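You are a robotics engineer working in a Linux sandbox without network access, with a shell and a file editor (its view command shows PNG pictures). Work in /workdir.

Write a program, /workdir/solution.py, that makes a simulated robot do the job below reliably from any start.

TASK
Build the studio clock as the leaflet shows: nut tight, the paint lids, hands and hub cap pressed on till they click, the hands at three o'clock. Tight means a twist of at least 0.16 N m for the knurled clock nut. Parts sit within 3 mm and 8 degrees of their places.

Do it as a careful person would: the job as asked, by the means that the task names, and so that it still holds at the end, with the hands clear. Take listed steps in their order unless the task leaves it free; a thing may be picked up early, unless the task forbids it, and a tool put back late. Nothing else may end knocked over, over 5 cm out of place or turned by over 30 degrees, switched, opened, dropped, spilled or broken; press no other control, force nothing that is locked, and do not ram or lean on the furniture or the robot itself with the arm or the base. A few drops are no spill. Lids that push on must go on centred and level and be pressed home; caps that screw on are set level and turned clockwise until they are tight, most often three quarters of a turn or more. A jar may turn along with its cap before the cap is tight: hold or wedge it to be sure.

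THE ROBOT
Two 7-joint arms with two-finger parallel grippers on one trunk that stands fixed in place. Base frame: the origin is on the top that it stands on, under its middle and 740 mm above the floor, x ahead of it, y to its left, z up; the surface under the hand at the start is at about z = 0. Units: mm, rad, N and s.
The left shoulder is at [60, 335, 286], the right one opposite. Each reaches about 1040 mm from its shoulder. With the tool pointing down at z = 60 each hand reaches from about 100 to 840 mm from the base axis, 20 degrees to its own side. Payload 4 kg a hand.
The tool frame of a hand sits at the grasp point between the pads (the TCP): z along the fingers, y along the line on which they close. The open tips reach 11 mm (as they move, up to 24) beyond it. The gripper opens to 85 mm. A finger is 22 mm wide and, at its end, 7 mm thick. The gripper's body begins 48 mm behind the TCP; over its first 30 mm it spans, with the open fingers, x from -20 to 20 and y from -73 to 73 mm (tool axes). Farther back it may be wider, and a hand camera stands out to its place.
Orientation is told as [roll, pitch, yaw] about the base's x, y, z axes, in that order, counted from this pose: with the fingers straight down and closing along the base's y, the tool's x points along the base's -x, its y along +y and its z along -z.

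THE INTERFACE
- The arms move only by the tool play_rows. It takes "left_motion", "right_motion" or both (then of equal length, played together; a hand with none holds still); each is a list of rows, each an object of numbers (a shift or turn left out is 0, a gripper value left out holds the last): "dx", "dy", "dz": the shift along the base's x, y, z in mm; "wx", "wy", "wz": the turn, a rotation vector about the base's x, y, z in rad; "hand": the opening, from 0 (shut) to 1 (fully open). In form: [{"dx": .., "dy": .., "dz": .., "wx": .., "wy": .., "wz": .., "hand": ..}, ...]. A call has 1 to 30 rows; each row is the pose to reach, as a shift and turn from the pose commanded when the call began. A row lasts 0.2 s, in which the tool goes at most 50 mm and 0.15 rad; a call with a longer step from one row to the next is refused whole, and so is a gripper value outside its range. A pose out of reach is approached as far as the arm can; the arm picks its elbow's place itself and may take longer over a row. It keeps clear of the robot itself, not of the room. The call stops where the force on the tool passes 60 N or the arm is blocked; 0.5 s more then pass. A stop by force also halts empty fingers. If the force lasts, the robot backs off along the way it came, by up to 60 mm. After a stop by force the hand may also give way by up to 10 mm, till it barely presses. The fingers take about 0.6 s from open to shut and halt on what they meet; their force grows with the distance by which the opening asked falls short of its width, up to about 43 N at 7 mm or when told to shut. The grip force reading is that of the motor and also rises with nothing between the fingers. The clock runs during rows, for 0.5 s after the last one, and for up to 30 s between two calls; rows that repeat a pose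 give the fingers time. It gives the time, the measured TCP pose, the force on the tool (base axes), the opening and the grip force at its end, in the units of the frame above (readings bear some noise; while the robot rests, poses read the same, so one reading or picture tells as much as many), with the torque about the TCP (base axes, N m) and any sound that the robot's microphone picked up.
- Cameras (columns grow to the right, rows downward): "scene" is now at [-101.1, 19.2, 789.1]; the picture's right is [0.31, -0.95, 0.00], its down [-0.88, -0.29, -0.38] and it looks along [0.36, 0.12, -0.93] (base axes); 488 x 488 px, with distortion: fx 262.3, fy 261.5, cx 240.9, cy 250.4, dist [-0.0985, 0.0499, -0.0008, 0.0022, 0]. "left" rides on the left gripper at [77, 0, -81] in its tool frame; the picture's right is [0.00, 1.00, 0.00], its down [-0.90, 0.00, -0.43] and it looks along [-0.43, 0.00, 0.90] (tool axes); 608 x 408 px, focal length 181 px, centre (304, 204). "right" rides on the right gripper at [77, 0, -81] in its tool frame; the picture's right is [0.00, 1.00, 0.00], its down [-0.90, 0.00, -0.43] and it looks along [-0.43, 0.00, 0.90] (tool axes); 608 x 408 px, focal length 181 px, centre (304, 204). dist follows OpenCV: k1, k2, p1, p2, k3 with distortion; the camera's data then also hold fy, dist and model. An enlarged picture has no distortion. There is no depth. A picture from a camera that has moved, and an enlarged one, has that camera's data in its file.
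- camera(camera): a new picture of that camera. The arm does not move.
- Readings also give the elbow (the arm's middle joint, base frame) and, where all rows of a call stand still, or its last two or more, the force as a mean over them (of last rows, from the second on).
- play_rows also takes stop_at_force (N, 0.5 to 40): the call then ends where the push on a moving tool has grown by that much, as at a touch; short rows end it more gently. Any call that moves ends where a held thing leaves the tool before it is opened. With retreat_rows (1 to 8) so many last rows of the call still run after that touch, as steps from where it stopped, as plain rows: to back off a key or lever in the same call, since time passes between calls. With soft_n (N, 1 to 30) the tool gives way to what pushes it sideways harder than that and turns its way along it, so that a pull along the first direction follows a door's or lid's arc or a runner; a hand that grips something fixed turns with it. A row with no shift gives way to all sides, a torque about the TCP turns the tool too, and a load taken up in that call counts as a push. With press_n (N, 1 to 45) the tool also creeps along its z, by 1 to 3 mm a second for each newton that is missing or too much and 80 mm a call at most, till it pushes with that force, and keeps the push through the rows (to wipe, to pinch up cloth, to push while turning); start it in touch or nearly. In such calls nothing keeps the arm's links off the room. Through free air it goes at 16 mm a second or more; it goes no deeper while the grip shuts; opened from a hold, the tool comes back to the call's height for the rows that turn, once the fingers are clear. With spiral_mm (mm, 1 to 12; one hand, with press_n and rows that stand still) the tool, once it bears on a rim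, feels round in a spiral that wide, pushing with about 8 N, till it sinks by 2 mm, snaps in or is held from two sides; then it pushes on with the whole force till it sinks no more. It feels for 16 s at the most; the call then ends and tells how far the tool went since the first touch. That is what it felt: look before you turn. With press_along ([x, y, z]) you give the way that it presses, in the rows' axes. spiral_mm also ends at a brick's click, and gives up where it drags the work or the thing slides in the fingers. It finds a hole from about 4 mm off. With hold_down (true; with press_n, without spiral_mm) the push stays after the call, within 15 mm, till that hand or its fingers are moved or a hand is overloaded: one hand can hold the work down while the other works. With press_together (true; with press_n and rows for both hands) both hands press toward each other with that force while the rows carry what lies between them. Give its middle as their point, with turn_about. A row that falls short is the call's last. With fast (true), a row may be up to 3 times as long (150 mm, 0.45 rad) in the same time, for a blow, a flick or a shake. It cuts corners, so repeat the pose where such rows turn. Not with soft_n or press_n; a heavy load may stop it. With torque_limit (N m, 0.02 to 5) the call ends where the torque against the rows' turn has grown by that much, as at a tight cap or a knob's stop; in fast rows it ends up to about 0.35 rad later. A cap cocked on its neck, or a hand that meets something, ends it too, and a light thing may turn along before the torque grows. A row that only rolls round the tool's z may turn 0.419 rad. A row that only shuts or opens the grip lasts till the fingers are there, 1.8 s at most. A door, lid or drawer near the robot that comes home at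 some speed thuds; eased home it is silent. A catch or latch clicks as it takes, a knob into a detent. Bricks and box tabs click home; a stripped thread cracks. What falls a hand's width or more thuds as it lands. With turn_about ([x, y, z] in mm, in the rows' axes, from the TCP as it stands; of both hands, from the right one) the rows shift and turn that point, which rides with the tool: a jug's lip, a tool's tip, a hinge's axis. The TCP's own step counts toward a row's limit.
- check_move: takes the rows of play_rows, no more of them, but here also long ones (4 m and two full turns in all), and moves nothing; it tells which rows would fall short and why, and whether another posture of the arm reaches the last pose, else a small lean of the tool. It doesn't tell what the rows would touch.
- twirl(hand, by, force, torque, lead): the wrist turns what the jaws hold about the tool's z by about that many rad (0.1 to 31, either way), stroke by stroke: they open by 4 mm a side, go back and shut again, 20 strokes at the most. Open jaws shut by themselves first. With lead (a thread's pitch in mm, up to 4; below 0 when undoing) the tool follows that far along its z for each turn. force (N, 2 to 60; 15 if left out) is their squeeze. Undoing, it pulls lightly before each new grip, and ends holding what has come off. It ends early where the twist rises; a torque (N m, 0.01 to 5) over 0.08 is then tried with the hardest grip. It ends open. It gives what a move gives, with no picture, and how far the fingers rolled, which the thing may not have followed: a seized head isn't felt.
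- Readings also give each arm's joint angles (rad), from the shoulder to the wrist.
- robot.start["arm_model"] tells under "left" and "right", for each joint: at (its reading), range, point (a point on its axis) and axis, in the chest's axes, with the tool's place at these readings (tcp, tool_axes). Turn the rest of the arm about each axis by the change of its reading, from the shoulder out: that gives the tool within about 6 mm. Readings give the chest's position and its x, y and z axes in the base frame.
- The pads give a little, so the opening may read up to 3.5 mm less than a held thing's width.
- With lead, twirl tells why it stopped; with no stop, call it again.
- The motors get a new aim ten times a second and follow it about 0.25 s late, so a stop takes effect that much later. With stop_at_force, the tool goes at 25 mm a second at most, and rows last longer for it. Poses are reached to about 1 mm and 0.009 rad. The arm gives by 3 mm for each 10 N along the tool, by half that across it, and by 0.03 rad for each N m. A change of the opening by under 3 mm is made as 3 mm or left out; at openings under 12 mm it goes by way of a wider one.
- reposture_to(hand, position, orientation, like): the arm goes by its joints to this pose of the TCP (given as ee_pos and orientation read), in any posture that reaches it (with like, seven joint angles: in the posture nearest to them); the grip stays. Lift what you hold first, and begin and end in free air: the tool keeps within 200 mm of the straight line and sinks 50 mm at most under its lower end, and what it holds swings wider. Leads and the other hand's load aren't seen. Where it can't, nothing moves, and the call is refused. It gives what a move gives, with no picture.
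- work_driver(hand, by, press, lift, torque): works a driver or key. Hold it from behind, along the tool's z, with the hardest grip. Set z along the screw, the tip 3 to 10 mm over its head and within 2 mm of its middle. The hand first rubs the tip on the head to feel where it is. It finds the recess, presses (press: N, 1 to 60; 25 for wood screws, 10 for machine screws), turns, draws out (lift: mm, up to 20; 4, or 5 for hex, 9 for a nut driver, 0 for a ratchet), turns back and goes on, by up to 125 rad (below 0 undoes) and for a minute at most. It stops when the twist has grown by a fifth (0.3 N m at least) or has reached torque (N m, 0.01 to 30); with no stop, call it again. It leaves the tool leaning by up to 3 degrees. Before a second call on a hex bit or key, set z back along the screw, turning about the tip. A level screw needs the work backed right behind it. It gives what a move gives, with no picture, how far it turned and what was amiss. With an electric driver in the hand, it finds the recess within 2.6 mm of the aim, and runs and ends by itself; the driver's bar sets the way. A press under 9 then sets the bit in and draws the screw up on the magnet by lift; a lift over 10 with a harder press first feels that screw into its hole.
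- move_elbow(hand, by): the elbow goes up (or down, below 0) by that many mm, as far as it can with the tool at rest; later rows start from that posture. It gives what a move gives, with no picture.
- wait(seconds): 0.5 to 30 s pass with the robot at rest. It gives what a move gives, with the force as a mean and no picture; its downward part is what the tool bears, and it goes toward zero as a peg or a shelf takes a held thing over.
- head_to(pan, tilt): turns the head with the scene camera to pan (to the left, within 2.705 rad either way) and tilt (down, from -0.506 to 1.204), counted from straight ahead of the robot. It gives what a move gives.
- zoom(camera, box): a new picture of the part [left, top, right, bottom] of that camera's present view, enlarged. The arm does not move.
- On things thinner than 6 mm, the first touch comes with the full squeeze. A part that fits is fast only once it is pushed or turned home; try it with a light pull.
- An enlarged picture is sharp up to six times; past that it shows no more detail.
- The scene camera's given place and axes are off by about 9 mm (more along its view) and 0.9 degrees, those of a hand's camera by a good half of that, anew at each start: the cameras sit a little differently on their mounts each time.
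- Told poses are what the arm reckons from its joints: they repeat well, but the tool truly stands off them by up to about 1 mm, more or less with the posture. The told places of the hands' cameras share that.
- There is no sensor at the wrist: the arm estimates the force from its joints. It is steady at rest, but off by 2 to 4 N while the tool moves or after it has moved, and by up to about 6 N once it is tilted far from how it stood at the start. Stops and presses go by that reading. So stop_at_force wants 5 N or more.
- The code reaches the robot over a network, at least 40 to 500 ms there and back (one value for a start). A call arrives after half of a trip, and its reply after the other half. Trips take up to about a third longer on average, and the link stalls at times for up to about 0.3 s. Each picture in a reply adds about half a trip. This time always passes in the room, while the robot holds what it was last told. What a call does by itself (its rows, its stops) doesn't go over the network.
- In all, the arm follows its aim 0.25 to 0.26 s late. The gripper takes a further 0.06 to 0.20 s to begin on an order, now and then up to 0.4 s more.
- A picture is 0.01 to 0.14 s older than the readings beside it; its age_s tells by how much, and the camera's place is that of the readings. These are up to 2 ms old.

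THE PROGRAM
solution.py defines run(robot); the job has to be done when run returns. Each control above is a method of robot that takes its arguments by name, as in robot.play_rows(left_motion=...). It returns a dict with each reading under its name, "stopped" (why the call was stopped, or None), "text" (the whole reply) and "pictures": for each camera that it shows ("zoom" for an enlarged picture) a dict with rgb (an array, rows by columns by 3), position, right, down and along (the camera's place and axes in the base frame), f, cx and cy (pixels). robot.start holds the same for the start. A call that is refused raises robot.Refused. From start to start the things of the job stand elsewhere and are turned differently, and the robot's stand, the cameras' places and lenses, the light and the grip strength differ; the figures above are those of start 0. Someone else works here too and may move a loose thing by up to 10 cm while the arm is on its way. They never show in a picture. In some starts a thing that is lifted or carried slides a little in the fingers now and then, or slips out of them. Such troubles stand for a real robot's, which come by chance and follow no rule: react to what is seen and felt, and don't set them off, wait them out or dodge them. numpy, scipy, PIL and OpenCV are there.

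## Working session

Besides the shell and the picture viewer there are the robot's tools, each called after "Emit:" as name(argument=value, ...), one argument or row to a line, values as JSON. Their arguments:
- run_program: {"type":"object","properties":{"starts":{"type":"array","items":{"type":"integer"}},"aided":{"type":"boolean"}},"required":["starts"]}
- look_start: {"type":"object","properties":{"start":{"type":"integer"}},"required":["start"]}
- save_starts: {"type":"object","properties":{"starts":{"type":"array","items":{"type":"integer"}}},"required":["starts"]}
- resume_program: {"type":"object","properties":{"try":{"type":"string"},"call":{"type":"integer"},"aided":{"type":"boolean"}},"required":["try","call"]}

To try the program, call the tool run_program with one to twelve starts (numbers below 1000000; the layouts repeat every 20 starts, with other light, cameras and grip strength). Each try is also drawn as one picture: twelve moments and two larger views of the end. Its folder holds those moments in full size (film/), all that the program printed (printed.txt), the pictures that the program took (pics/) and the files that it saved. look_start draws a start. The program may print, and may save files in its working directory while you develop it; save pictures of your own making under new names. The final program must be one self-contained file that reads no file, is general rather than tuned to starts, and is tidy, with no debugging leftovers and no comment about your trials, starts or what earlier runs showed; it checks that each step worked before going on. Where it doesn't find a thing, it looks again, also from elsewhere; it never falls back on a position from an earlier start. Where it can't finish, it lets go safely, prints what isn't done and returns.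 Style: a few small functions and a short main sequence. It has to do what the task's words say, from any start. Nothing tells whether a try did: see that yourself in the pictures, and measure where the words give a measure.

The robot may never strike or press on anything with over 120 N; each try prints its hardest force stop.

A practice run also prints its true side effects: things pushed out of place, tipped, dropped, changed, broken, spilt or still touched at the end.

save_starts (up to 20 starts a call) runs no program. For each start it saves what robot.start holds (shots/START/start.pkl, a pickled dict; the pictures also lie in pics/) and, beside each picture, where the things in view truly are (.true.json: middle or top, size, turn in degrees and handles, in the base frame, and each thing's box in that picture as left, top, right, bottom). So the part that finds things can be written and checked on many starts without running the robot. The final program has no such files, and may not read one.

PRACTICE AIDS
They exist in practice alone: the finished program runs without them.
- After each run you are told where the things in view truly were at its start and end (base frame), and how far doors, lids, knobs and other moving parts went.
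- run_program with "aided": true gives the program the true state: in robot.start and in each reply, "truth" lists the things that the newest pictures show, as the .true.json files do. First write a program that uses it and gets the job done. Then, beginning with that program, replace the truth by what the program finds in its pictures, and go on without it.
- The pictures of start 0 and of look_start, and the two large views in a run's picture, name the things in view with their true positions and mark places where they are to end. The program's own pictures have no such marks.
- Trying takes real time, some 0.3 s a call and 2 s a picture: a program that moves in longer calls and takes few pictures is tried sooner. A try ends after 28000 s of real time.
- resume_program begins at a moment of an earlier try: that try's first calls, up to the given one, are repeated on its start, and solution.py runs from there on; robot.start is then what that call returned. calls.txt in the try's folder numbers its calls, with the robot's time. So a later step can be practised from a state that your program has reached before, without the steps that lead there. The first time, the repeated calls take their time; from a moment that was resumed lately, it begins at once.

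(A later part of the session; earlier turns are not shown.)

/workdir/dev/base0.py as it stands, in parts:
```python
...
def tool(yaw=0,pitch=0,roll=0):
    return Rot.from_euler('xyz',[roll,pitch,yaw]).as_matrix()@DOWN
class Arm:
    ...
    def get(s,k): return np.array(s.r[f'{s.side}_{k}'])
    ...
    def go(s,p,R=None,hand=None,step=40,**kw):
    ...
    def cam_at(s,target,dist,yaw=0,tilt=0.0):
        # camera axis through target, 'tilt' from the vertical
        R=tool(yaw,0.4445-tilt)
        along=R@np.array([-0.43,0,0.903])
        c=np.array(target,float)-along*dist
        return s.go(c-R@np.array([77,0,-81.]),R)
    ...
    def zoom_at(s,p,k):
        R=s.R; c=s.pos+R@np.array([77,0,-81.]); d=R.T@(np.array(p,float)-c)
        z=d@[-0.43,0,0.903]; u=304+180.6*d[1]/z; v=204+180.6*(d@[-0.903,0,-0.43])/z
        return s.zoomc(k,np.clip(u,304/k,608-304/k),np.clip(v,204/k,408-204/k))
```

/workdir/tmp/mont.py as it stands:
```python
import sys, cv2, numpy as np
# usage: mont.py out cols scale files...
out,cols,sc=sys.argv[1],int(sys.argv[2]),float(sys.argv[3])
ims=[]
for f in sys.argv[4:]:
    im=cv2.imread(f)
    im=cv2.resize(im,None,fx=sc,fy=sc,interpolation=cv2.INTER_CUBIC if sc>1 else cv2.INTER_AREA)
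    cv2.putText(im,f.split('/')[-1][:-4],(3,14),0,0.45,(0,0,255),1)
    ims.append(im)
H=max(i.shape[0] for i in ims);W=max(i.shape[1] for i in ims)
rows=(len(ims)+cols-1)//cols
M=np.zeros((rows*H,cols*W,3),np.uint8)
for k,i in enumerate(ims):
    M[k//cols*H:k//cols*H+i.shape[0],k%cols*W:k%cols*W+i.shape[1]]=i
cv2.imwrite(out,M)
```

View /workdir/tmp/a.png

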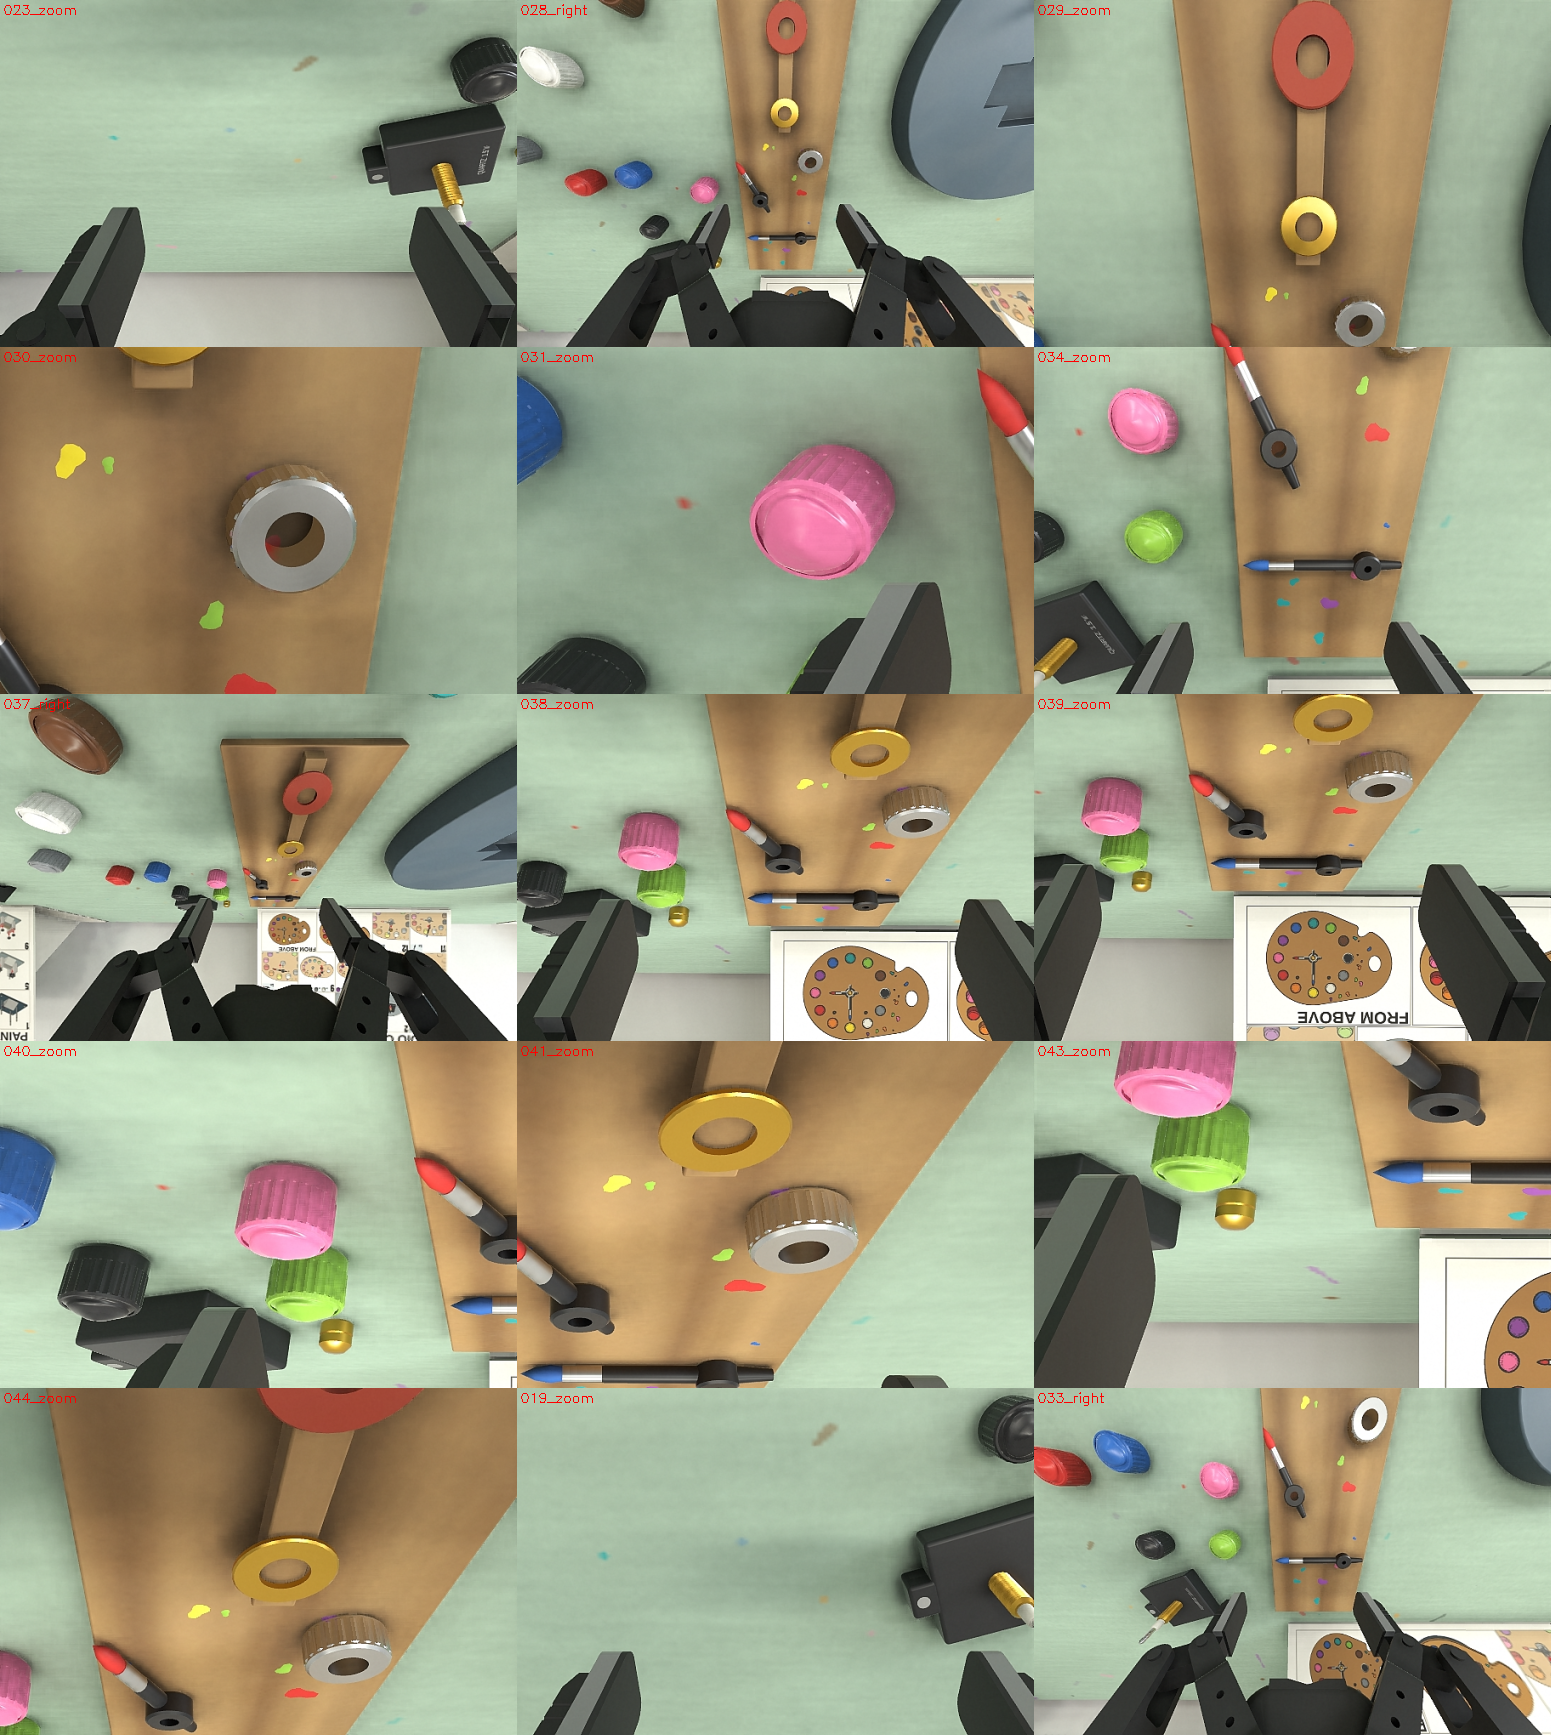

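```bash
cd /workdir
cat > dev/e2.py <<'EOF'
def look(A,target,dist,yaw,tilt,k):
    A.cam_at(target,dist,yaw,tilt)
    a=A.pos; A.r=A.robot.wait(seconds=0.5)
    z=A.zoom_at(target,k)
    print(A.side,round(yaw,2),tilt,A.pos,np.round(A.pos-a,1),A.get('joint angles'))
def flat(A,target,h,yaw,k,off=77):
    R=tool(yaw); A.go(np.array(target)+[0,0,h]-R@[off,0,0],R); A.r=A.robot.wait(seconds=0.5); A.zoom_at(target,k)
    print(A.side,round(yaw,2),A.pos,A.get('joint angles'))
def run(robot):
    L,Rr=Arm(robot,'left'),Arm(robot,'right')
    P=[350,480,38]; B=[269,181,30]
    L.go([430,480,300],tool(0))
    for y in (0,1.5,3,4.2): flat(L,P,130,y,1.5,40)
    flat(L,P,200,3,1.3,77)
    flat(L,[220,440,38],130,3,2,0)
    flat(L,P,130,1.5,1.5,40)
    look(L,P,230,1.5,0,1.5); look(L,P,230,0,0,1.5);  look(L,P,230,0,0.8,1.5)
    L.go([400,181,250],tool(0))
    for y in (0,1.5,3,4.2): flat(L,B,130,y,1.7,20)
    flat(L,B,130,1.5,1.7,20)
    look(L,B,230,0,0,1.7)
    L.go([400,500,300],tool(0))
    Rr.go([350,0,250],tool(0))
    for y in (0,-1.5,-3,-4.2): flat(Rr,B,130,y,1.7,20)
    flat(Rr,B,130,-1.5,1.7,77)
    look(Rr,B,230,0,0,1.7); look(Rr,B,230,0,0.8,1.7)
    Rr.go([350,-100,250],tool(0))
    Rr.go([300,-100,250],tool(-np.pi,-0.7)); robot.camera(camera='right')
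    Rr.go([300,-100,350],tool(-np.pi,-1.2)); robot.camera(camera='right')
    print(Rr.r['text'])
EOF
cat dev/base0.py dev/e2.py > solution.py
```

```text
(no output)
```

Emit:
run_program(
  starts=[0],
  aided=true,
)

```text
start 0: the program ran to its end; ended at 127 s after 78 calls; force stops 0; side effects: none; picture: runs/005_start0/film.png
truly, at the start (base frame, mm): clock back middle [269.0, 181.0, 15.0], turned 96.0 degrees; clock movement middle [465.0, -249.0, 31.0], turned -164.0 degrees; rubber gasket middle [240.0, -10.0, 17.0], turned -90.0 degrees; wooden palette middle [317.0, 469.0, 34.0], turned 17.0 degrees; brass washer middle [290.0, -10.0, 17.0], turned -90.0 degrees; knurled clock nut middle [331.0, 14.0, 13.0], turned 11.0 degrees; yellow paint lid middle [146.0, 33.0, 11.0], turned -41.0 degrees; orange paint lid middle [179.0, -164.0, 11.0], turned 160.0 degrees; red paint lid middle [356.0, -208.0, 11.0], turned 40.0 degrees; pink paint lid middle [365.0, -90.0, 11.0], turned -104.0 degrees; purple paint lid middle [206.0, -248.0, 11.0], turned -165.0 degrees; blue paint lid middle [347.0, -157.0, 11.0], turned -76.0 degrees; teal paint lid middle [191.0, 27.0, 11.0], turned -101.0 degrees; green paint lid middle [416.0, -96.0, 11.0], turned -118.0 degrees; brown paint lid middle [217.0, -116.0, 11.0], turned -62.0 degrees; black paint lid middle [417.0, -161.0, 11.0], turned -83.0 degrees
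truly, at the end (base frame, mm): clock back middle [269.0, 181.0, 15.0], turned 96.0 degrees; clock movement middle [465.0, -249.0, 31.0], turned -164.0 degrees; rubber gasket middle [240.0, -10.0, 17.0], turned -90.0 degrees; wooden palette middle [317.0, 469.0, 34.0], turned 17.0 degrees; brass washer middle [290.0, -10.0, 17.0], turned -90.0 degrees; knurled clock nut middle [331.0, 14.0, 13.0], turned 11.0 degrees; yellow paint lid middle [146.0, 33.0, 11.0], turned -41.0 degrees; orange paint lid middle [179.0, -164.0, 11.0], turned 160.0 degrees; red paint lid middle [356.0, -208.0, 11.0], turned 40.0 degrees; pink paint lid middle [365.0, -90.0, 11.0], turned -104.0 degrees; purple paint lid middle [206.0, -248.0, 11.0], turned -165.0 degrees; blue paint lid middle [347.0, -157.0, 11.0], turned -76.0 degrees; teal paint lid middle [191.0, 27.0, 11.0], turned -101.0 degrees; green paint lid middle [416.0, -96.0, 11.0], turned -118.0 degrees; brown paint lid middle [217.0, -116.0, 11.0], turned -62.0 degrees; black paint lid middle [417.0, -161.0, 11.0], turned -83.0 degrees
92]
left 3 [220.1 439.8 168.5] [-0.998 -0.045 -0.372  2.423 -0.021  0.763  0.785]
left 1.5 [352.9 520.1 168.3] [-1.068  0.356 -0.627  2.007  0.271  0.866  1.93 ]
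left 1.5 0 [352.1 515.  161.4] [0.1 0.5 0.4] [-1.276  0.621 -0.695  1.784  0.049  1.15   2.241]
left 0 0 [384.7 479.5 161.4] [0.  0.1 0.2] [-0.845  0.791 -0.908  1.623  0.579  1.511  2.906]
left 0 0.8 [285.7 480.2 149.1] [ 0.3  0.7 -0.1] [-2.033  0.733 -1.728  2.503  1.089  0.675  2.683]
left 0 [289.1 182.3 160.3] [-0.429  0.412 -1.267  2.232  0.529  0.852  1.965]
left 1.5 [270.5 200.  159.6] [-0.243  0.18  -0.887  2.299  0.208  0.744  0.857]
left 3 [249.6 183.9 160.1] [ 0.061  0.112 -0.639  2.328  0.105  0.726 -0.634]
left 4.2 [258.4 164.2 159.9] [ 0.278  0.141 -0.459  2.285  0.094  0.73  -1.859]
left 1.5 [271.  201.1 160.3] [-0.316  0.187 -0.962  2.304  0.227  0.74   0.833]
left 0 0 [303.7 180.4 154.2] [-0.1  0.1 -0.1] [-0.36   0.84  -1.223  1.894  0.471  1.286  2.068]
right 0 [289.1 180.6 160.4] [ 0.773  0.843 -0.763  1.279  0.578  1.239  1.593]
right -1.5 [270.5 160.7 160.4] [ 0.932  0.698 -0.407  1.4    0.286  1.1    0.262]
right -3 [249.4 179.  159.4] [ 1.199  0.682 -0.023  1.365  0.014  1.1   -1.084]
right -4.2 [259.  197.8 160.2] [ 1.354  0.728  0.278  1.288 -0.202  1.15  -2.119]
right -1.5 [274.  104.3 160.4] [ 0.846  0.597 -0.421  1.592  0.279  1.009  0.288]
right 0 0 [304.2 181.1 153.5] [ 0.5 -0.2  0.3] [ 0.623  1.094 -0.904  0.941  0.36   1.522  1.862]
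right 0 0.8 [204.6 181.3 141.5] [-0.4  0.3 -0.2] [ 1.159  0.745 -0.576  1.524  0.826  1.14   1.107]
time_s: 126.5
left_ee_pos: [400.3, 499.3, 298.9]
left_orientation: [-0.002, 0.007, 0.003]
left_contact_force: [-0.3, -2.1, -0.8]
left_torque: [0.3, 0.12, -0.03]
left_opening: 85.3
left_finger_force: 0.2
left_joint angles: [-1.365, 0.721, -1.642, 1.642, 0.716, 1.571, 2.831]
left_elbow: [104.1, 599.8, 606.1]
right_ee_pos: [316.7, -99.9, 250.7]
right_orientation: [0.354, -0.478, 1.845]
right_contact_force: [1.8, 0.0, 4.3]
right_torque: [-0.14, -0.2, -0.14]
right_opening: 85.3
right_finger_force: 0.0
right_joint angles: [-0.073, 1.665, -2.515, 1.756, 0.995, 2.046, 3.065]
right_elbow: [476.9, -378.1, 249.9]
right hand out of reach, approached as far as the arm can: row 1 (row 1: joint 6, 7 at its end (1 is at the shoulder); short by 10.0 mm and 0.14 rad)
right joints allow a turn about the tool's z of: [6.283, 0.0]
chest position: [-0.1, -0.0, 285.7]
chest axes: [[1.0, 0.0, 0.0], [0.0, 1.0, 0.0], [0.0, 0.0, 1.0]]
head pan, tilt: [0.314, 1.183]
```

```bash
cd /workdir; cat > dev/tools.py <<'EOF'
import json, glob, numpy as np, cv2
from scipy.spatial.transform import Rotation as Rot
def load(f):
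    f=f[:-4] if f.endswith('.png') else f
    d=json.load(open(f+'.json')); d={k:(np.array(v,float) if isinstance(v,list) else v) for k,v in d.items()}
    d['rgb']=cv2.imread(f+'.png')[:,:,::-1].copy(); d['name']=f.split('/')[-1]; return d
def pose(d,cal=np.zeros(6)):
    R=np.stack([d['right'],d['down'],d['along']],1); u,_,vt=np.linalg.svd(R); R=u@vt
    return d['position']+R@cal[:3], R@Rot.from_rotvec(cal[3:]).as_matrix()
def proj(d,P,cal=np.zeros(6)):
    c,R=pose(d,cal); q=(P-c)@R
    return q[...,:2]/q[...,2:]*d['f']+[d['cx'],d['cy']]
def rect(d,c,half,s,cal=np.zeros(6),yaw=0):
    g=np.arange(-half,half,1/s); X,Y=np.meshgrid(g,-g)
    co,si=np.cos(yaw),np.sin(yaw)
    P=np.stack([c[0]+co*X-si*Y,c[1]+si*X+co*Y,0*X+c[2]],-1); uv=proj(d,P,cal).astype(np.float32)
    return cv2.remap(d['rgb'],uv[...,0],uv[...,1],cv2.INTER_CUBIC)
def grid(im,half,s,step=10):
    im=im.copy()
    for k in np.arange(-(half//step)*step,half,step):
        p=int(round((k+half)*s)); col=(255,255,255) if k%(5*step) else (255,0,0)
        ov=im.copy(); cv2.line(ov,(p,0),(p,9999),col,1); cv2.line(ov,(0,p),(9999,p),col,1); im=cv2.addWeighted(im,.7,ov,.3,0)
    return im
def save(f,ims,cols=3):
    H=max(i.shape[0] for i in ims);W=max(i.shape[1] for i in ims); rows=(len(ims)+cols-1)//cols
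    M=np.zeros((rows*H,cols*W,3),np.uint8)
    for k,i in enumerate(ims):
        if i.ndim==2: i=np.dstack([i]*3)
        M[k//cols*H:k//cols*H+i.shape[0],k%cols*W:k%cols*W+i.shape[1]]=i
    cv2.imwrite(f,M[:,:,::-1])
EOF
cat > tmp/t1.py <<'EOF'
import sys; sys.path.insert(0,'dev')
from tools import *
fs=sorted(glob.glob('runs/005_start0/pics/*zoom.png')); print([f.split('/')[-1][:3] for f in fs])
D=[load(f) for f in fs]
save('tmp/a.png',[grid(rect(D[4],[317,469,38],150,2.5,yaw=np.radians(17)),150,2.5),grid(rect(D[-2],[269,181,30],75,5,yaw=np.radians(96)),75,5)],2)
EOF
python3 tmp/t1.py
```

```text
['005', '009', '012', '016', '020', '023', '027', '030', '034', '038', '043', '047', '050', '054', '058', '062', '069', '072', '076', '080', '084', '088', '091']
```

View /workdir/tmp/a.png

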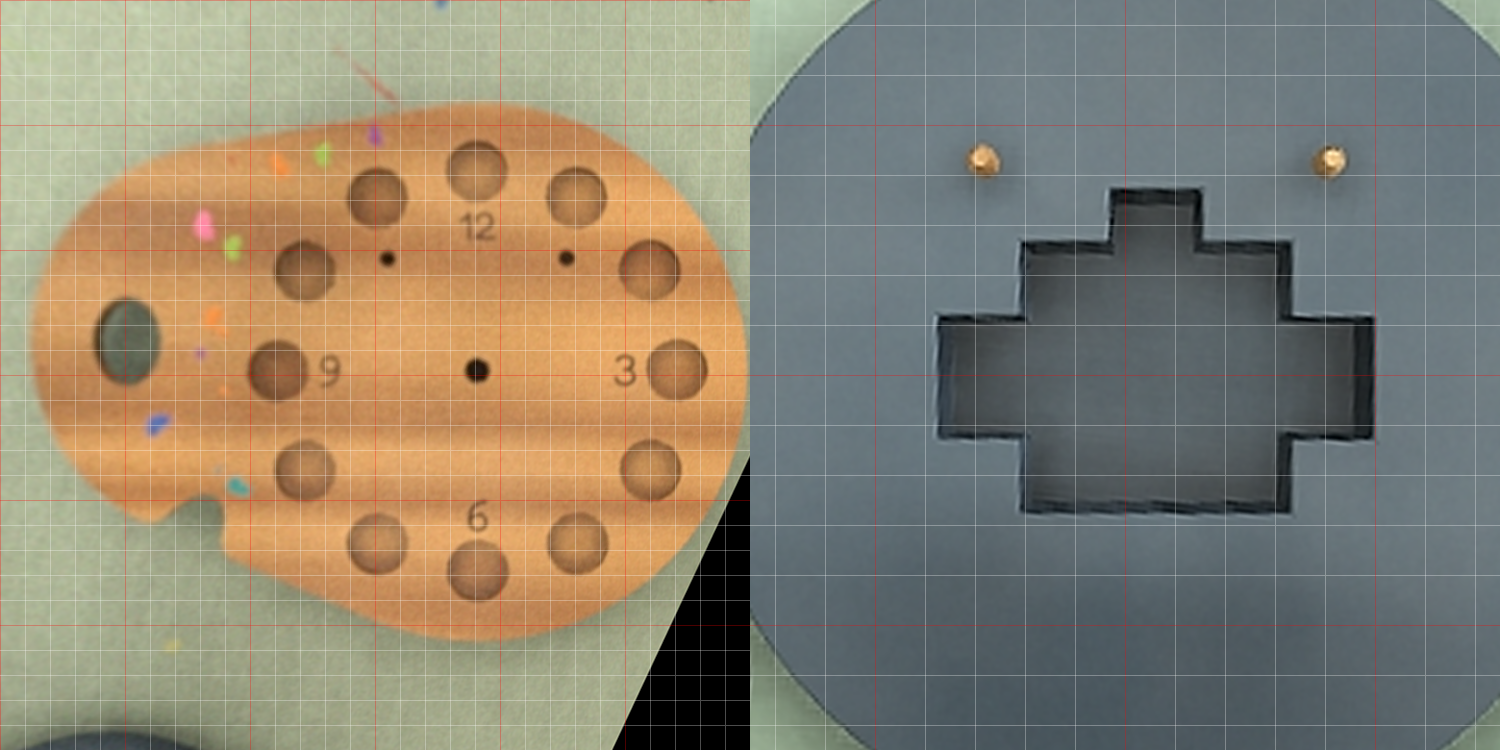

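```bash
cd /workdir; cat >> dev/tools.py <<'EOF'
from scipy.optimize import least_squares
def circle(r,z=0,c=(0,0),n=48):
    a=np.arange(n)*2*np.pi/n; N=np.stack([np.cos(a),np.sin(a),0*a],1)
    return np.stack([N*r+[c[0],c[1],z],N],1)   # n,2,3 (point, outward normal)
def polygon(pts,z=0,step=2.5,skip=1.5):
    out=[]; pts=np.array(pts,float)
    for a,b in zip(pts,np.roll(pts,-1,0)):
        L=np.linalg.norm(b-a); t=(b-a)/L
        for u in np.linspace(.15,.85,7): out.append([[*(a+(b-a)*u),z],[t[1],-t[0],0]])
    return np.array(out)
def place(E,x,y,z,yaw=0):
    R=Rot.from_euler('z',yaw).as_matrix(); E=E@R.T; E[:,0]+=[x,y,z]; return E
def imnorm(d,E,cal):
    p=proj(d,E[:,0],cal); T=np.cross([0,0,1],E[:,1]); t=proj(d,E[:,0]+.1*T,cal)-p
    n=np.stack([t[:,1],-t[:,0]],1); n/=np.linalg.norm(n,axis=1)[:,None]
    o=proj(d,E[:,0]+.1*E[:,1],cal)-p; n*=np.sign((n*o).sum(1))[:,None]
    return p,n
def search(d,p,n,reach,pol=0,thr=2.):
    if 'sm' not in d: d['sm']=cv2.GaussianBlur(d['rgb'].astype(np.float32),(0,0),1.0)
    s=np.arange(-reach,reach+.01,.5); q=(p[:,None]+n[:,None]*s[None,:,None]).astype(np.float32)
    pr=cv2.remap(d['sm'],q[...,0],q[...,1],cv2.INTER_CUBIC,borderMode=cv2.BORDER_REPLICATE)
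    g=pr[:,2:]-pr[:,:-2]; m=np.linalg.norm(g,axis=2)/1.73
    pol=np.broadcast_to(pol,len(p))[:,None]
    m=np.where(pol*g.sum(2)<0,0,m)
    k=np.clip(m.argmax(1),1,m.shape[1]-2); i=np.arange(len(p)); a,b,c=m[i,k-1],m[i,k],m[i,k+1]
    ok=(b>=a)&(b>=c)&(b>thr)&(p[:,0]>3)&(p[:,0]<604)&(p[:,1]>3)&(p[:,1]<404)
    off=s[k+1]+.25*(a-c)/np.minimum(a-2*b+c,-1e-6)
    return p+n*off[:,None],ok
def fit(D,model,x,reaches,scale=.5,prior=None):
    for reach in reaches:
        obs=[]
        for i,d in enumerate(D):
            E,cal,pol=model(x,i); p,n=imnorm(d,E,cal); q,ok=search(d,p,n,reach,pol); obs.append((q,n,ok))
        def res(x):
            out=[]
            for i,(d,(q,n,ok)) in enumerate(zip(D,obs)):
                E,cal,pol=model(x,i); out.append(((proj(d,E[:,0],cal)-q)*n).sum(1)[ok])
            if prior: out.append(prior(x))
            return np.concatenate(out)
        r=least_squares(res,x,loss='cauchy',f_scale=max(scale,reach/6),x_scale='jac',max_nfev=20); x=r.x
    return x,np.median(abs(r.fun)),len(r.fun)
def draw(d,E,cal,sc=1):
    im=cv2.resize(d['rgb'],None,fx=sc,fy=sc,interpolation=cv2.INTER_CUBIC)
    for u,v in proj(d,E[:,0] if E.ndim==3 else E,cal): cv2.circle(im,(int(((u+.5)*sc-.5)*16),int(((v+.5)*sc-.5)*16)),12,(0,255,0),-1,cv2.LINE_AA,4)
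    return im
EOF
cat > tmp/t2.py <<'EOF'
import sys; sys.path.insert(0,'dev')
from tools import *
np.set_printoptions(precision=3,suppress=True,linewidth=170)
fs=sorted(glob.glob('runs/005_start0/pics/*zoom.png')); D=[load(f) for f in fs]
def back(g):
    a,b,c,d_,e=g
    return polygon([(a,-a),(a,-c),(b,-c),(b,c),(a,c),(a,a),(d_,a),(d_,e),(-d_,e),(-d_,a),(-a,a),(-a,c),(-b,c),(-b,-c),(-a,-c),(-a,-a)])
G=np.array([28.5,45,12.5,9.5,39.5,100])
for nm,DD in (('L',D[10:16]),('R',D[16:])):
    def model(x,i):
        E=np.concatenate([back(x[10:15]),circle(x[15],n=90)]); return place(E,*x[6:10]),x[:6]*[1,1,1,.01,.01,.01],1
    x=np.r_[np.zeros(6),269,181,30,np.radians(96),G]
    x,e,n=fit(DD,model,x,[25,15,8],prior=lambda x:(x[10:]-G)*100)
    x,e,n=fit(DD,model,x,[5,3,2]); print(nm,x,e,n)
    for i,d in enumerate(DD):
        y,e,n=fit([d],lambda y,_:model(np.r_[x[:6],y,x[10:]],0),x[6:10],[3,2]); print('  ',y-x[6:10],e,n)
    if nm=='L': xl=x
    else: save('tmp/a.png',[draw(d,*model(x,0)[:2]) for d in DD[::3]])
def pal(g):
    return np.concatenate([circle(g[1],c=(g[0]*np.cos(a),g[0]*np.sin(a)),n=16) for a in np.arange(12)*np.pi/6]+[circle(g[2],n=16),circle(g[3],c=(g[4],g[5]),n=12),circle(g[3],c=(-g[4],g[5]),n=12)])
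G=np.array([80,12,5,3.2,36,45]); DD=D[:10]
def model(x,i): return place(pal(x[10:]),*x[6:10]),x[:6]*[1,1,1,.01,.01,.01],1
x=np.r_[xl[:6],317+35*np.cos(.297),469+35*np.sin(.297),38,.297,G]
x,e,n=fit(DD,model,x,[8,5],prior=lambda x:(x[10:]-G)*100)
x,e,n=fit(DD,model,x,[3,2]); print(x,e,n)
for i,d in enumerate(DD):
    y,e,n=fit([d],lambda y,_:model(np.r_[x[:6],y,x[10:]],0),x[6:10],[3,2]); print('  ',y-x[6:10],e,n)
EOF
time python3 tmp/t2.py
```

```text
L [  5.174   0.336   2.056  -1.318  -0.512   0.548 267.914 181.019  20.611   1.669  28.519  45.755  12.899   9.63   39.659  99.26 ] 0.20388010817654906 1206
   [ 0.099 -0.222 -0.222 -0.   ] 0.13576070240597604 201
   [-0.038  0.092 -0.17   0.   ] 0.16691880270925086 202
   [-0.064  0.105  0.086 -0.   ] 0.18082601027700046 202
   [0.151 0.152 0.087 0.001] 0.19518920322577124 200
   [-0.062 -0.03  -0.107  0.   ] 0.1552694379575799 202
   [0.037 0.033 0.328 0.   ] 0.18816853210130663 200
R [ -5.924  -2.461  -3.996  -0.917  -0.005  -0.167 268.6   181.634  20.39    1.675  28.875  46.214  13.085   9.839  40.078  99.848] 0.18278752386952068 1376
   [ 0.064  0.101 -0.037 -0.   ] 0.13665738335117317 201
   [ 0.129 -0.114 -0.178  0.001] 0.14603586279352687 202
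   [-0.049  0.075  0.281  0.   ] 0.16855498524706883 202
   [ 0.079 -0.124  0.037 -0.001] 0.1463727725112453 202
   [-0.086  0.081 -0.008  0.001] 0.13606991297593646 192
   [-0.018 -0.217  0.02  -0.001] 0.12904487901962286 200
   [ 0.023  0.275 -0.12  -0.001] 0.14307978830554433 176
[  5.      0.707   0.106  -1.27   -0.3     0.072 350.415 478.992  37.412   0.298  80.194  12.392   4.756   3.049  36.079  45.072] 0.16180594380699545 2177
   [-0.14   0.014 -0.156 -0.   ] 0.10614139248301846 232
   [ 0.036  0.126 -0.206  0.   ] 0.11814473573111628 232
   [ 0.108 -0.107 -0.011 -0.   ] 0.11420847702822845 232
   [-0.136  0.013  0.08   0.   ] 0.12935503470024717 232
   [ 0.104  0.078 -0.351 -0.   ] 0.13096982975081398 232
   [-0.186  0.049 -0.549 -0.   ] 0.1836976346900305 91
   [-0.072 -0.071 -0.003 -0.   ] 0.11948595094413093 232
   [ 0.102 -0.033  0.283  0.   ] 0.09505379241929457 232
   [ 0.117 -0.111  0.095  0.   ] 0.09818882884189944 232
   [ 0.355  0.449 -0.168  0.   ] 0.17469963216290108 232
real	0m10.460s
user	0m15.928s
sys	0m0.207s
```

```bash
cd /workdir; cat > dev/e3.py <<'EOF'
def T(A,name): 
    return [t for t in A.robot.camera(camera='scene')['truth'] if t['name']==name][0]
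def flat(A,target,h,yaw,k,off=77):
    R=tool(yaw); A.go(np.array(target)+[0,0,h]-R@[off,0,0],R); A.r=A.robot.wait(seconds=0.5); A.zoom_at(target,k)
def side(A,target,dist,yaw,tilt,k):
    A.cam_at(target,dist,yaw,tilt); A.r=A.robot.wait(seconds=0.5); A.zoom_at(target,k); print(A.pos,A.get('elbow'),A.r['stopped'])
def run(robot):
    L,Rr=Arm(robot,'left'),Arm(robot,'right')
    L.go([330,600,350],tool(0.8))
    Rr.go([465,-249,150],tool(-0.7))
    m=np.array(T(Rr,'clock movement')['centre']); print(m)
    m[2]=20
    flat(Rr,m,90,-0.7,3); flat(Rr,m,90,-0.7,3,0)
    m[2]=40
    side(Rr,m,170,-0.7,1.1,5)
    Rr.go([400,-200,150],tool(-0.7))
    flat(Rr,[492,-67,5],60,-1,6,60);flat(Rr,[492,-67,5],60,-1,6,0)
    flat(Rr,[375,-30,12],50,-1,3);flat(Rr,[375,-30,12],50,-1,3,0)
    flat(Rr,[435,-10,12],50,-1,3);flat(Rr,[435,-10,12],50,-1,3,0)
    flat(Rr,[331,14,15],50,-1,5);flat(Rr,[365,-90,15],50,-1,5)
    flat(Rr,[290,-10,15],50,-1,5);flat(Rr,[240,-10,15],50,-1,5)
    Rr.go([300,-150,200],tool(-2.5))
    Rr.go([250,-100,200],tool(-3.0,-0.7)); robot.camera(camera='right')
    print(Rr.pos,Rr.get('elbow'),Rr.get('joint angles'))
    Rr.go([300,-200,200],tool(-2.))
    Rr.go([120,-200,200],tool(-1.8,-0.5)); robot.camera(camera='right')
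    print(Rr.pos,Rr.get('elbow'),Rr.get('joint angles'))
    Rr.go([250,-200,200],tool(-1.8))
    print(robot.check_move(right_motion=[dict(dx=-100,dy=100,dz=-150),dict(dx=-140,dy=200,dz=-170),dict(dx=-200,dy=140,dz=-170),dict(dx=-279,dy=90,dz=-170)]))
    print(robot.check_move(right_motion=[dict(dx=10)]))
EOF
cat dev/base0.py dev/e3.py > solution.py
```

```text
(no output)
```

Emit:
run_program(
  starts=[0],
  aided=true,
)

```text
start 0: the program ran to its end; ended at 66 s after 52 calls; force stops 0; side effects: none; picture: runs/006_start0/film.png
truly, at the start (base frame, mm): clock back middle [269.0, 181.0, 15.0], turned 96.0 degrees; clock movement middle [465.0, -249.0, 31.0], turned -164.0 degrees; rubber gasket middle [240.0, -10.0, 17.0], turned -90.0 degrees; wooden palette middle [317.0, 469.0, 34.0], turned 17.0 degrees; brass washer middle [290.0, -10.0, 17.0], turned -90.0 degrees; knurled clock nut middle [331.0, 14.0, 13.0], turned 11.0 degrees; yellow paint lid middle [146.0, 33.0, 11.0], turned -41.0 degrees; orange paint lid middle [179.0, -164.0, 11.0], turned 160.0 degrees; red paint lid middle [356.0, -208.0, 11.0], turned 40.0 degrees; pink paint lid middle [365.0, -90.0, 11.0], turned -104.0 degrees; purple paint lid middle [206.0, -248.0, 11.0], turned -165.0 degrees; blue paint lid middle [347.0, -157.0, 11.0], turned -76.0 degrees; teal paint lid middle [191.0, 27.0, 11.0], turned -101.0 degrees; green paint lid middle [416.0, -96.0, 11.0], turned -118.0 degrees; brown paint lid middle [217.0, -116.0, 11.0], turned -62.0 degrees; black paint lid middle [417.0, -161.0, 11.0], turned -83.0 degrees
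truly, at the end (base frame, mm): clock back middle [269.0, 181.0, 15.0], turned 96.0 degrees; clock movement middle [465.0, -249.0, 31.0], turned -164.0 degrees; rubber gasket middle [240.0, -10.0, 17.0], turned -90.0 degrees; wooden palette middle [317.0, 469.0, 34.0], turned 17.0 degrees; brass washer middle [290.0, -10.0, 17.0], turned -90.0 degrees; knurled clock nut middle [331.0, 14.0, 13.0], turned 11.0 degrees; yellow paint lid middle [146.0, 33.0, 11.0], turned -41.0 degrees; orange paint lid middle [179.0, -164.0, 11.0], turned 160.0 degrees; red paint lid middle [356.0, -208.0, 11.0], turned 40.0 degrees; pink paint lid middle [365.0, -90.0, 11.0], turned -104.0 degrees; purple paint lid middle [206.0, -248.0, 11.0], turned -165.0 degrees; blue paint lid middle [347.0, -157.0, 11.0], turned -76.0 degrees; teal paint lid middle [191.0, 27.0, 11.0], turned -101.0 degrees; green paint lid middle [416.0, -96.0, 11.0], turned -118.0 degrees; brown paint lid middle [217.0, -116.0, 11.0], turned -62.0 degrees; black paint lid middle [417.0, -161.0, 11.0], turned -83.0 degrees
nt lid', 'centre': [417.0, -161.0, 11.0], 'size': [23.0, 23.0, 21.0], 'yaw': -83.0, 'tilt': 0, 'foot_top_z': [0.0, 21.0]}], 'pictures': {}}
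{'stopped': None, 'text': 'every row is in reach', 'every row is in reach': '', 'truth': [{'name': 'clock back', 'centre': [269.0, 181.0, 15.0], 'size': [201.0, 201.0, 30.0], 'yaw': 96.0, 'tilt': 0, 'foot_top_z': [0.0, 30.0]}, {'name': 'clock movement', 'centre': [465.0, -249.0, 31.0], 'size': [56.0, 67.0, 62.0], 'yaw': -164.0, 'tilt': 0, 'foot_top_z': [0.0, 62.0]}, {'name': 'rubber gasket', 'centre': [240.0, -10.0, 17.0], 'size': [27.0, 27.0, 2.0], 'yaw': -90.0, 'tilt': 0, 'foot_top_z': [16.0, 18.0]}, {'name': 'wooden palette', 'centre': [317.0, 469.0, 34.0], 'size': [288.0, 215.0, 8.0], 'yaw': 17.0, 'tilt': 0, 'foot_top_z': [30.0, 38.0]}, {'name': 'brass washer', 'centre': [290.0, -10.0, 17.0], 'size': [23.0, 23.0, 2.0], 'yaw': -90.0, 'tilt': 0, 'foot_top_z': [16.0, 18.0]}, {'name': 'knurled clock nut', 'centre': [331.0, 14.0, 13.0], 'size': [23.0, 23.0, 10.0], 'yaw': 11.0, 'tilt': 0, 'foot_top_z': [8.0, 18.0]}, {'name': 'yellow paint lid', 'centre': [146.0, 33.0, 11.0], 'size': [23.0, 23.0, 21.0], 'yaw': -41.0, 'tilt': 0, 'foot_top_z': [0.0, 21.0]}, {'name': 'orange paint lid', 'centre': [179.0, -164.0, 11.0], 'size': [23.0, 23.0, 21.0], 'yaw': 160.0, 'tilt': 0, 'foot_top_z': [0.0, 21.0]}, {'name': 'red paint lid', 'centre': [356.0, -208.0, 11.0], 'size': [23.0, 23.0, 21.0], 'yaw': 40.0, 'tilt': 0, 'foot_top_z': [0.0, 21.0]}, {'name': 'pink paint lid', 'centre': [365.0, -90.0, 11.0], 'size': [23.0, 23.0, 21.0], 'yaw': -104.0, 'tilt': 0, 'foot_top_z': [0.0, 21.0]}, {'name': 'purple paint lid', 'centre': [206.0, -248.0, 11.0], 'size': [23.0, 23.0, 21.0], 'yaw': -165.0, 'tilt': 0, 'foot_top_z': [0.0, 21.0]}, {'name': 'blue paint lid', 'centre': [347.0, -157.0, 11.0], 'size': [23.0, 23.0, 21.0], 'yaw': -76.0, 'tilt': 0, 'foot_top_z': [0.0, 21.0]}, {'name': 'teal paint lid',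 'centre': [191.0, 27.0, 11.0], 'size': [23.0, 23.0, 21.0], 'yaw': -101.0, 'tilt': 0, 'foot_top_z': [0.0, 21.0]}, {'name': 'green paint lid', 'centre': [416.0, -96.0, 11.0], 'size': [23.0, 23.0, 21.0], 'yaw': -118.0, 'tilt': 0, 'foot_top_z': [0.0, 21.0]}, {'name': 'brown paint lid', 'centre': [217.0, -116.0, 11.0], 'size': [23.0, 23.0, 21.0], 'yaw': -62.0, 'tilt': 0, 'foot_top_z': [0.0, 21.0]}, {'name': 'black paint lid', 'centre': [417.0, -161.0, 11.0], 'size': [23.0, 23.0, 21.0], 'yaw': -83.0, 'tilt': 0, 'foot_top_z': [0.0, 21.0]}], 'pictures': {}}
```

```bash
cd /workdir; cut -c1-600 runs/006_start0/printed.txt; cd runs/006_start0/pics; python3 ../../../tmp/mont.py ../../../tmp/a.png 3 0.85 $(ls *zoom.png *right.png | grep -v ^000)
```

```text
[ 465. -249.   31.]
[ 433.8 -222.4   99.7] [ 194.  -148.   640.9] None
[249.5 -99.8 199.8] [ 253.9 -210.1  638.9] [ 0.576  0.572 -0.017  1.705 -0.274  1.52  -0.339]
[ 119.6 -201.3  200.1] [ 119.1 -273.   698.9] [ 0.843  0.201 -0.457  2.201  0.108  1.26  -0.033]
{'stopped': None, 'text': "right hand would fall short: row 3, 4 (row 3: the arm would meet the robot's body; short by 85.0 mm and 0.0 rad; no clear posture reaches the last pose from here; it does with the tool turned by [0.14, -0.227, 0.0] rad about the base axes)", 'right hand would fall short': "row 3, 4 (row 3: the arm would meet the robot's body; short by 85.0 mm and 0.0 rad; no clear posture reaches the last pose from here; it does with the tool turned by [0.14, -0.227, 0.0] rad about the base axes)", 'truth': [{'name': 'clock back', 'centre': [269.0, 181.0, 15.0], 'size': [201.0, 201.0
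{'stopped': None, 'text': 'every row is in reach', 'every row is in reach': '', 'truth': [{'name': 'clock back', 'centre': [269.0, 181.0, 15.0], 'size': [201.0, 201.0, 30.0], 'yaw': 96.0, 'tilt': 0, 'foot_top_z': [0.0, 30.0]}, {'name': 'clock movement', 'centre': [465.0, -249.0, 31.0], 'size': [56.0, 67.0, 62.0], 'yaw': -164.0, 'tilt': 0, 'foot_top_z': [0.0, 62.0]}, {'name': 'rubber gasket', 'centre': [240.0, -10.0, 17.0], 'size': [27.0, 27.0, 2.0], 'yaw': -90.0, 'tilt': 0, 'foot_top_z': [16.0, 18.0]}, {'name': 'wooden palette', 'centre': [317.0, 469.0, 34.0], 'size': [288.0, 215.0, 8.0], 'yaw
```

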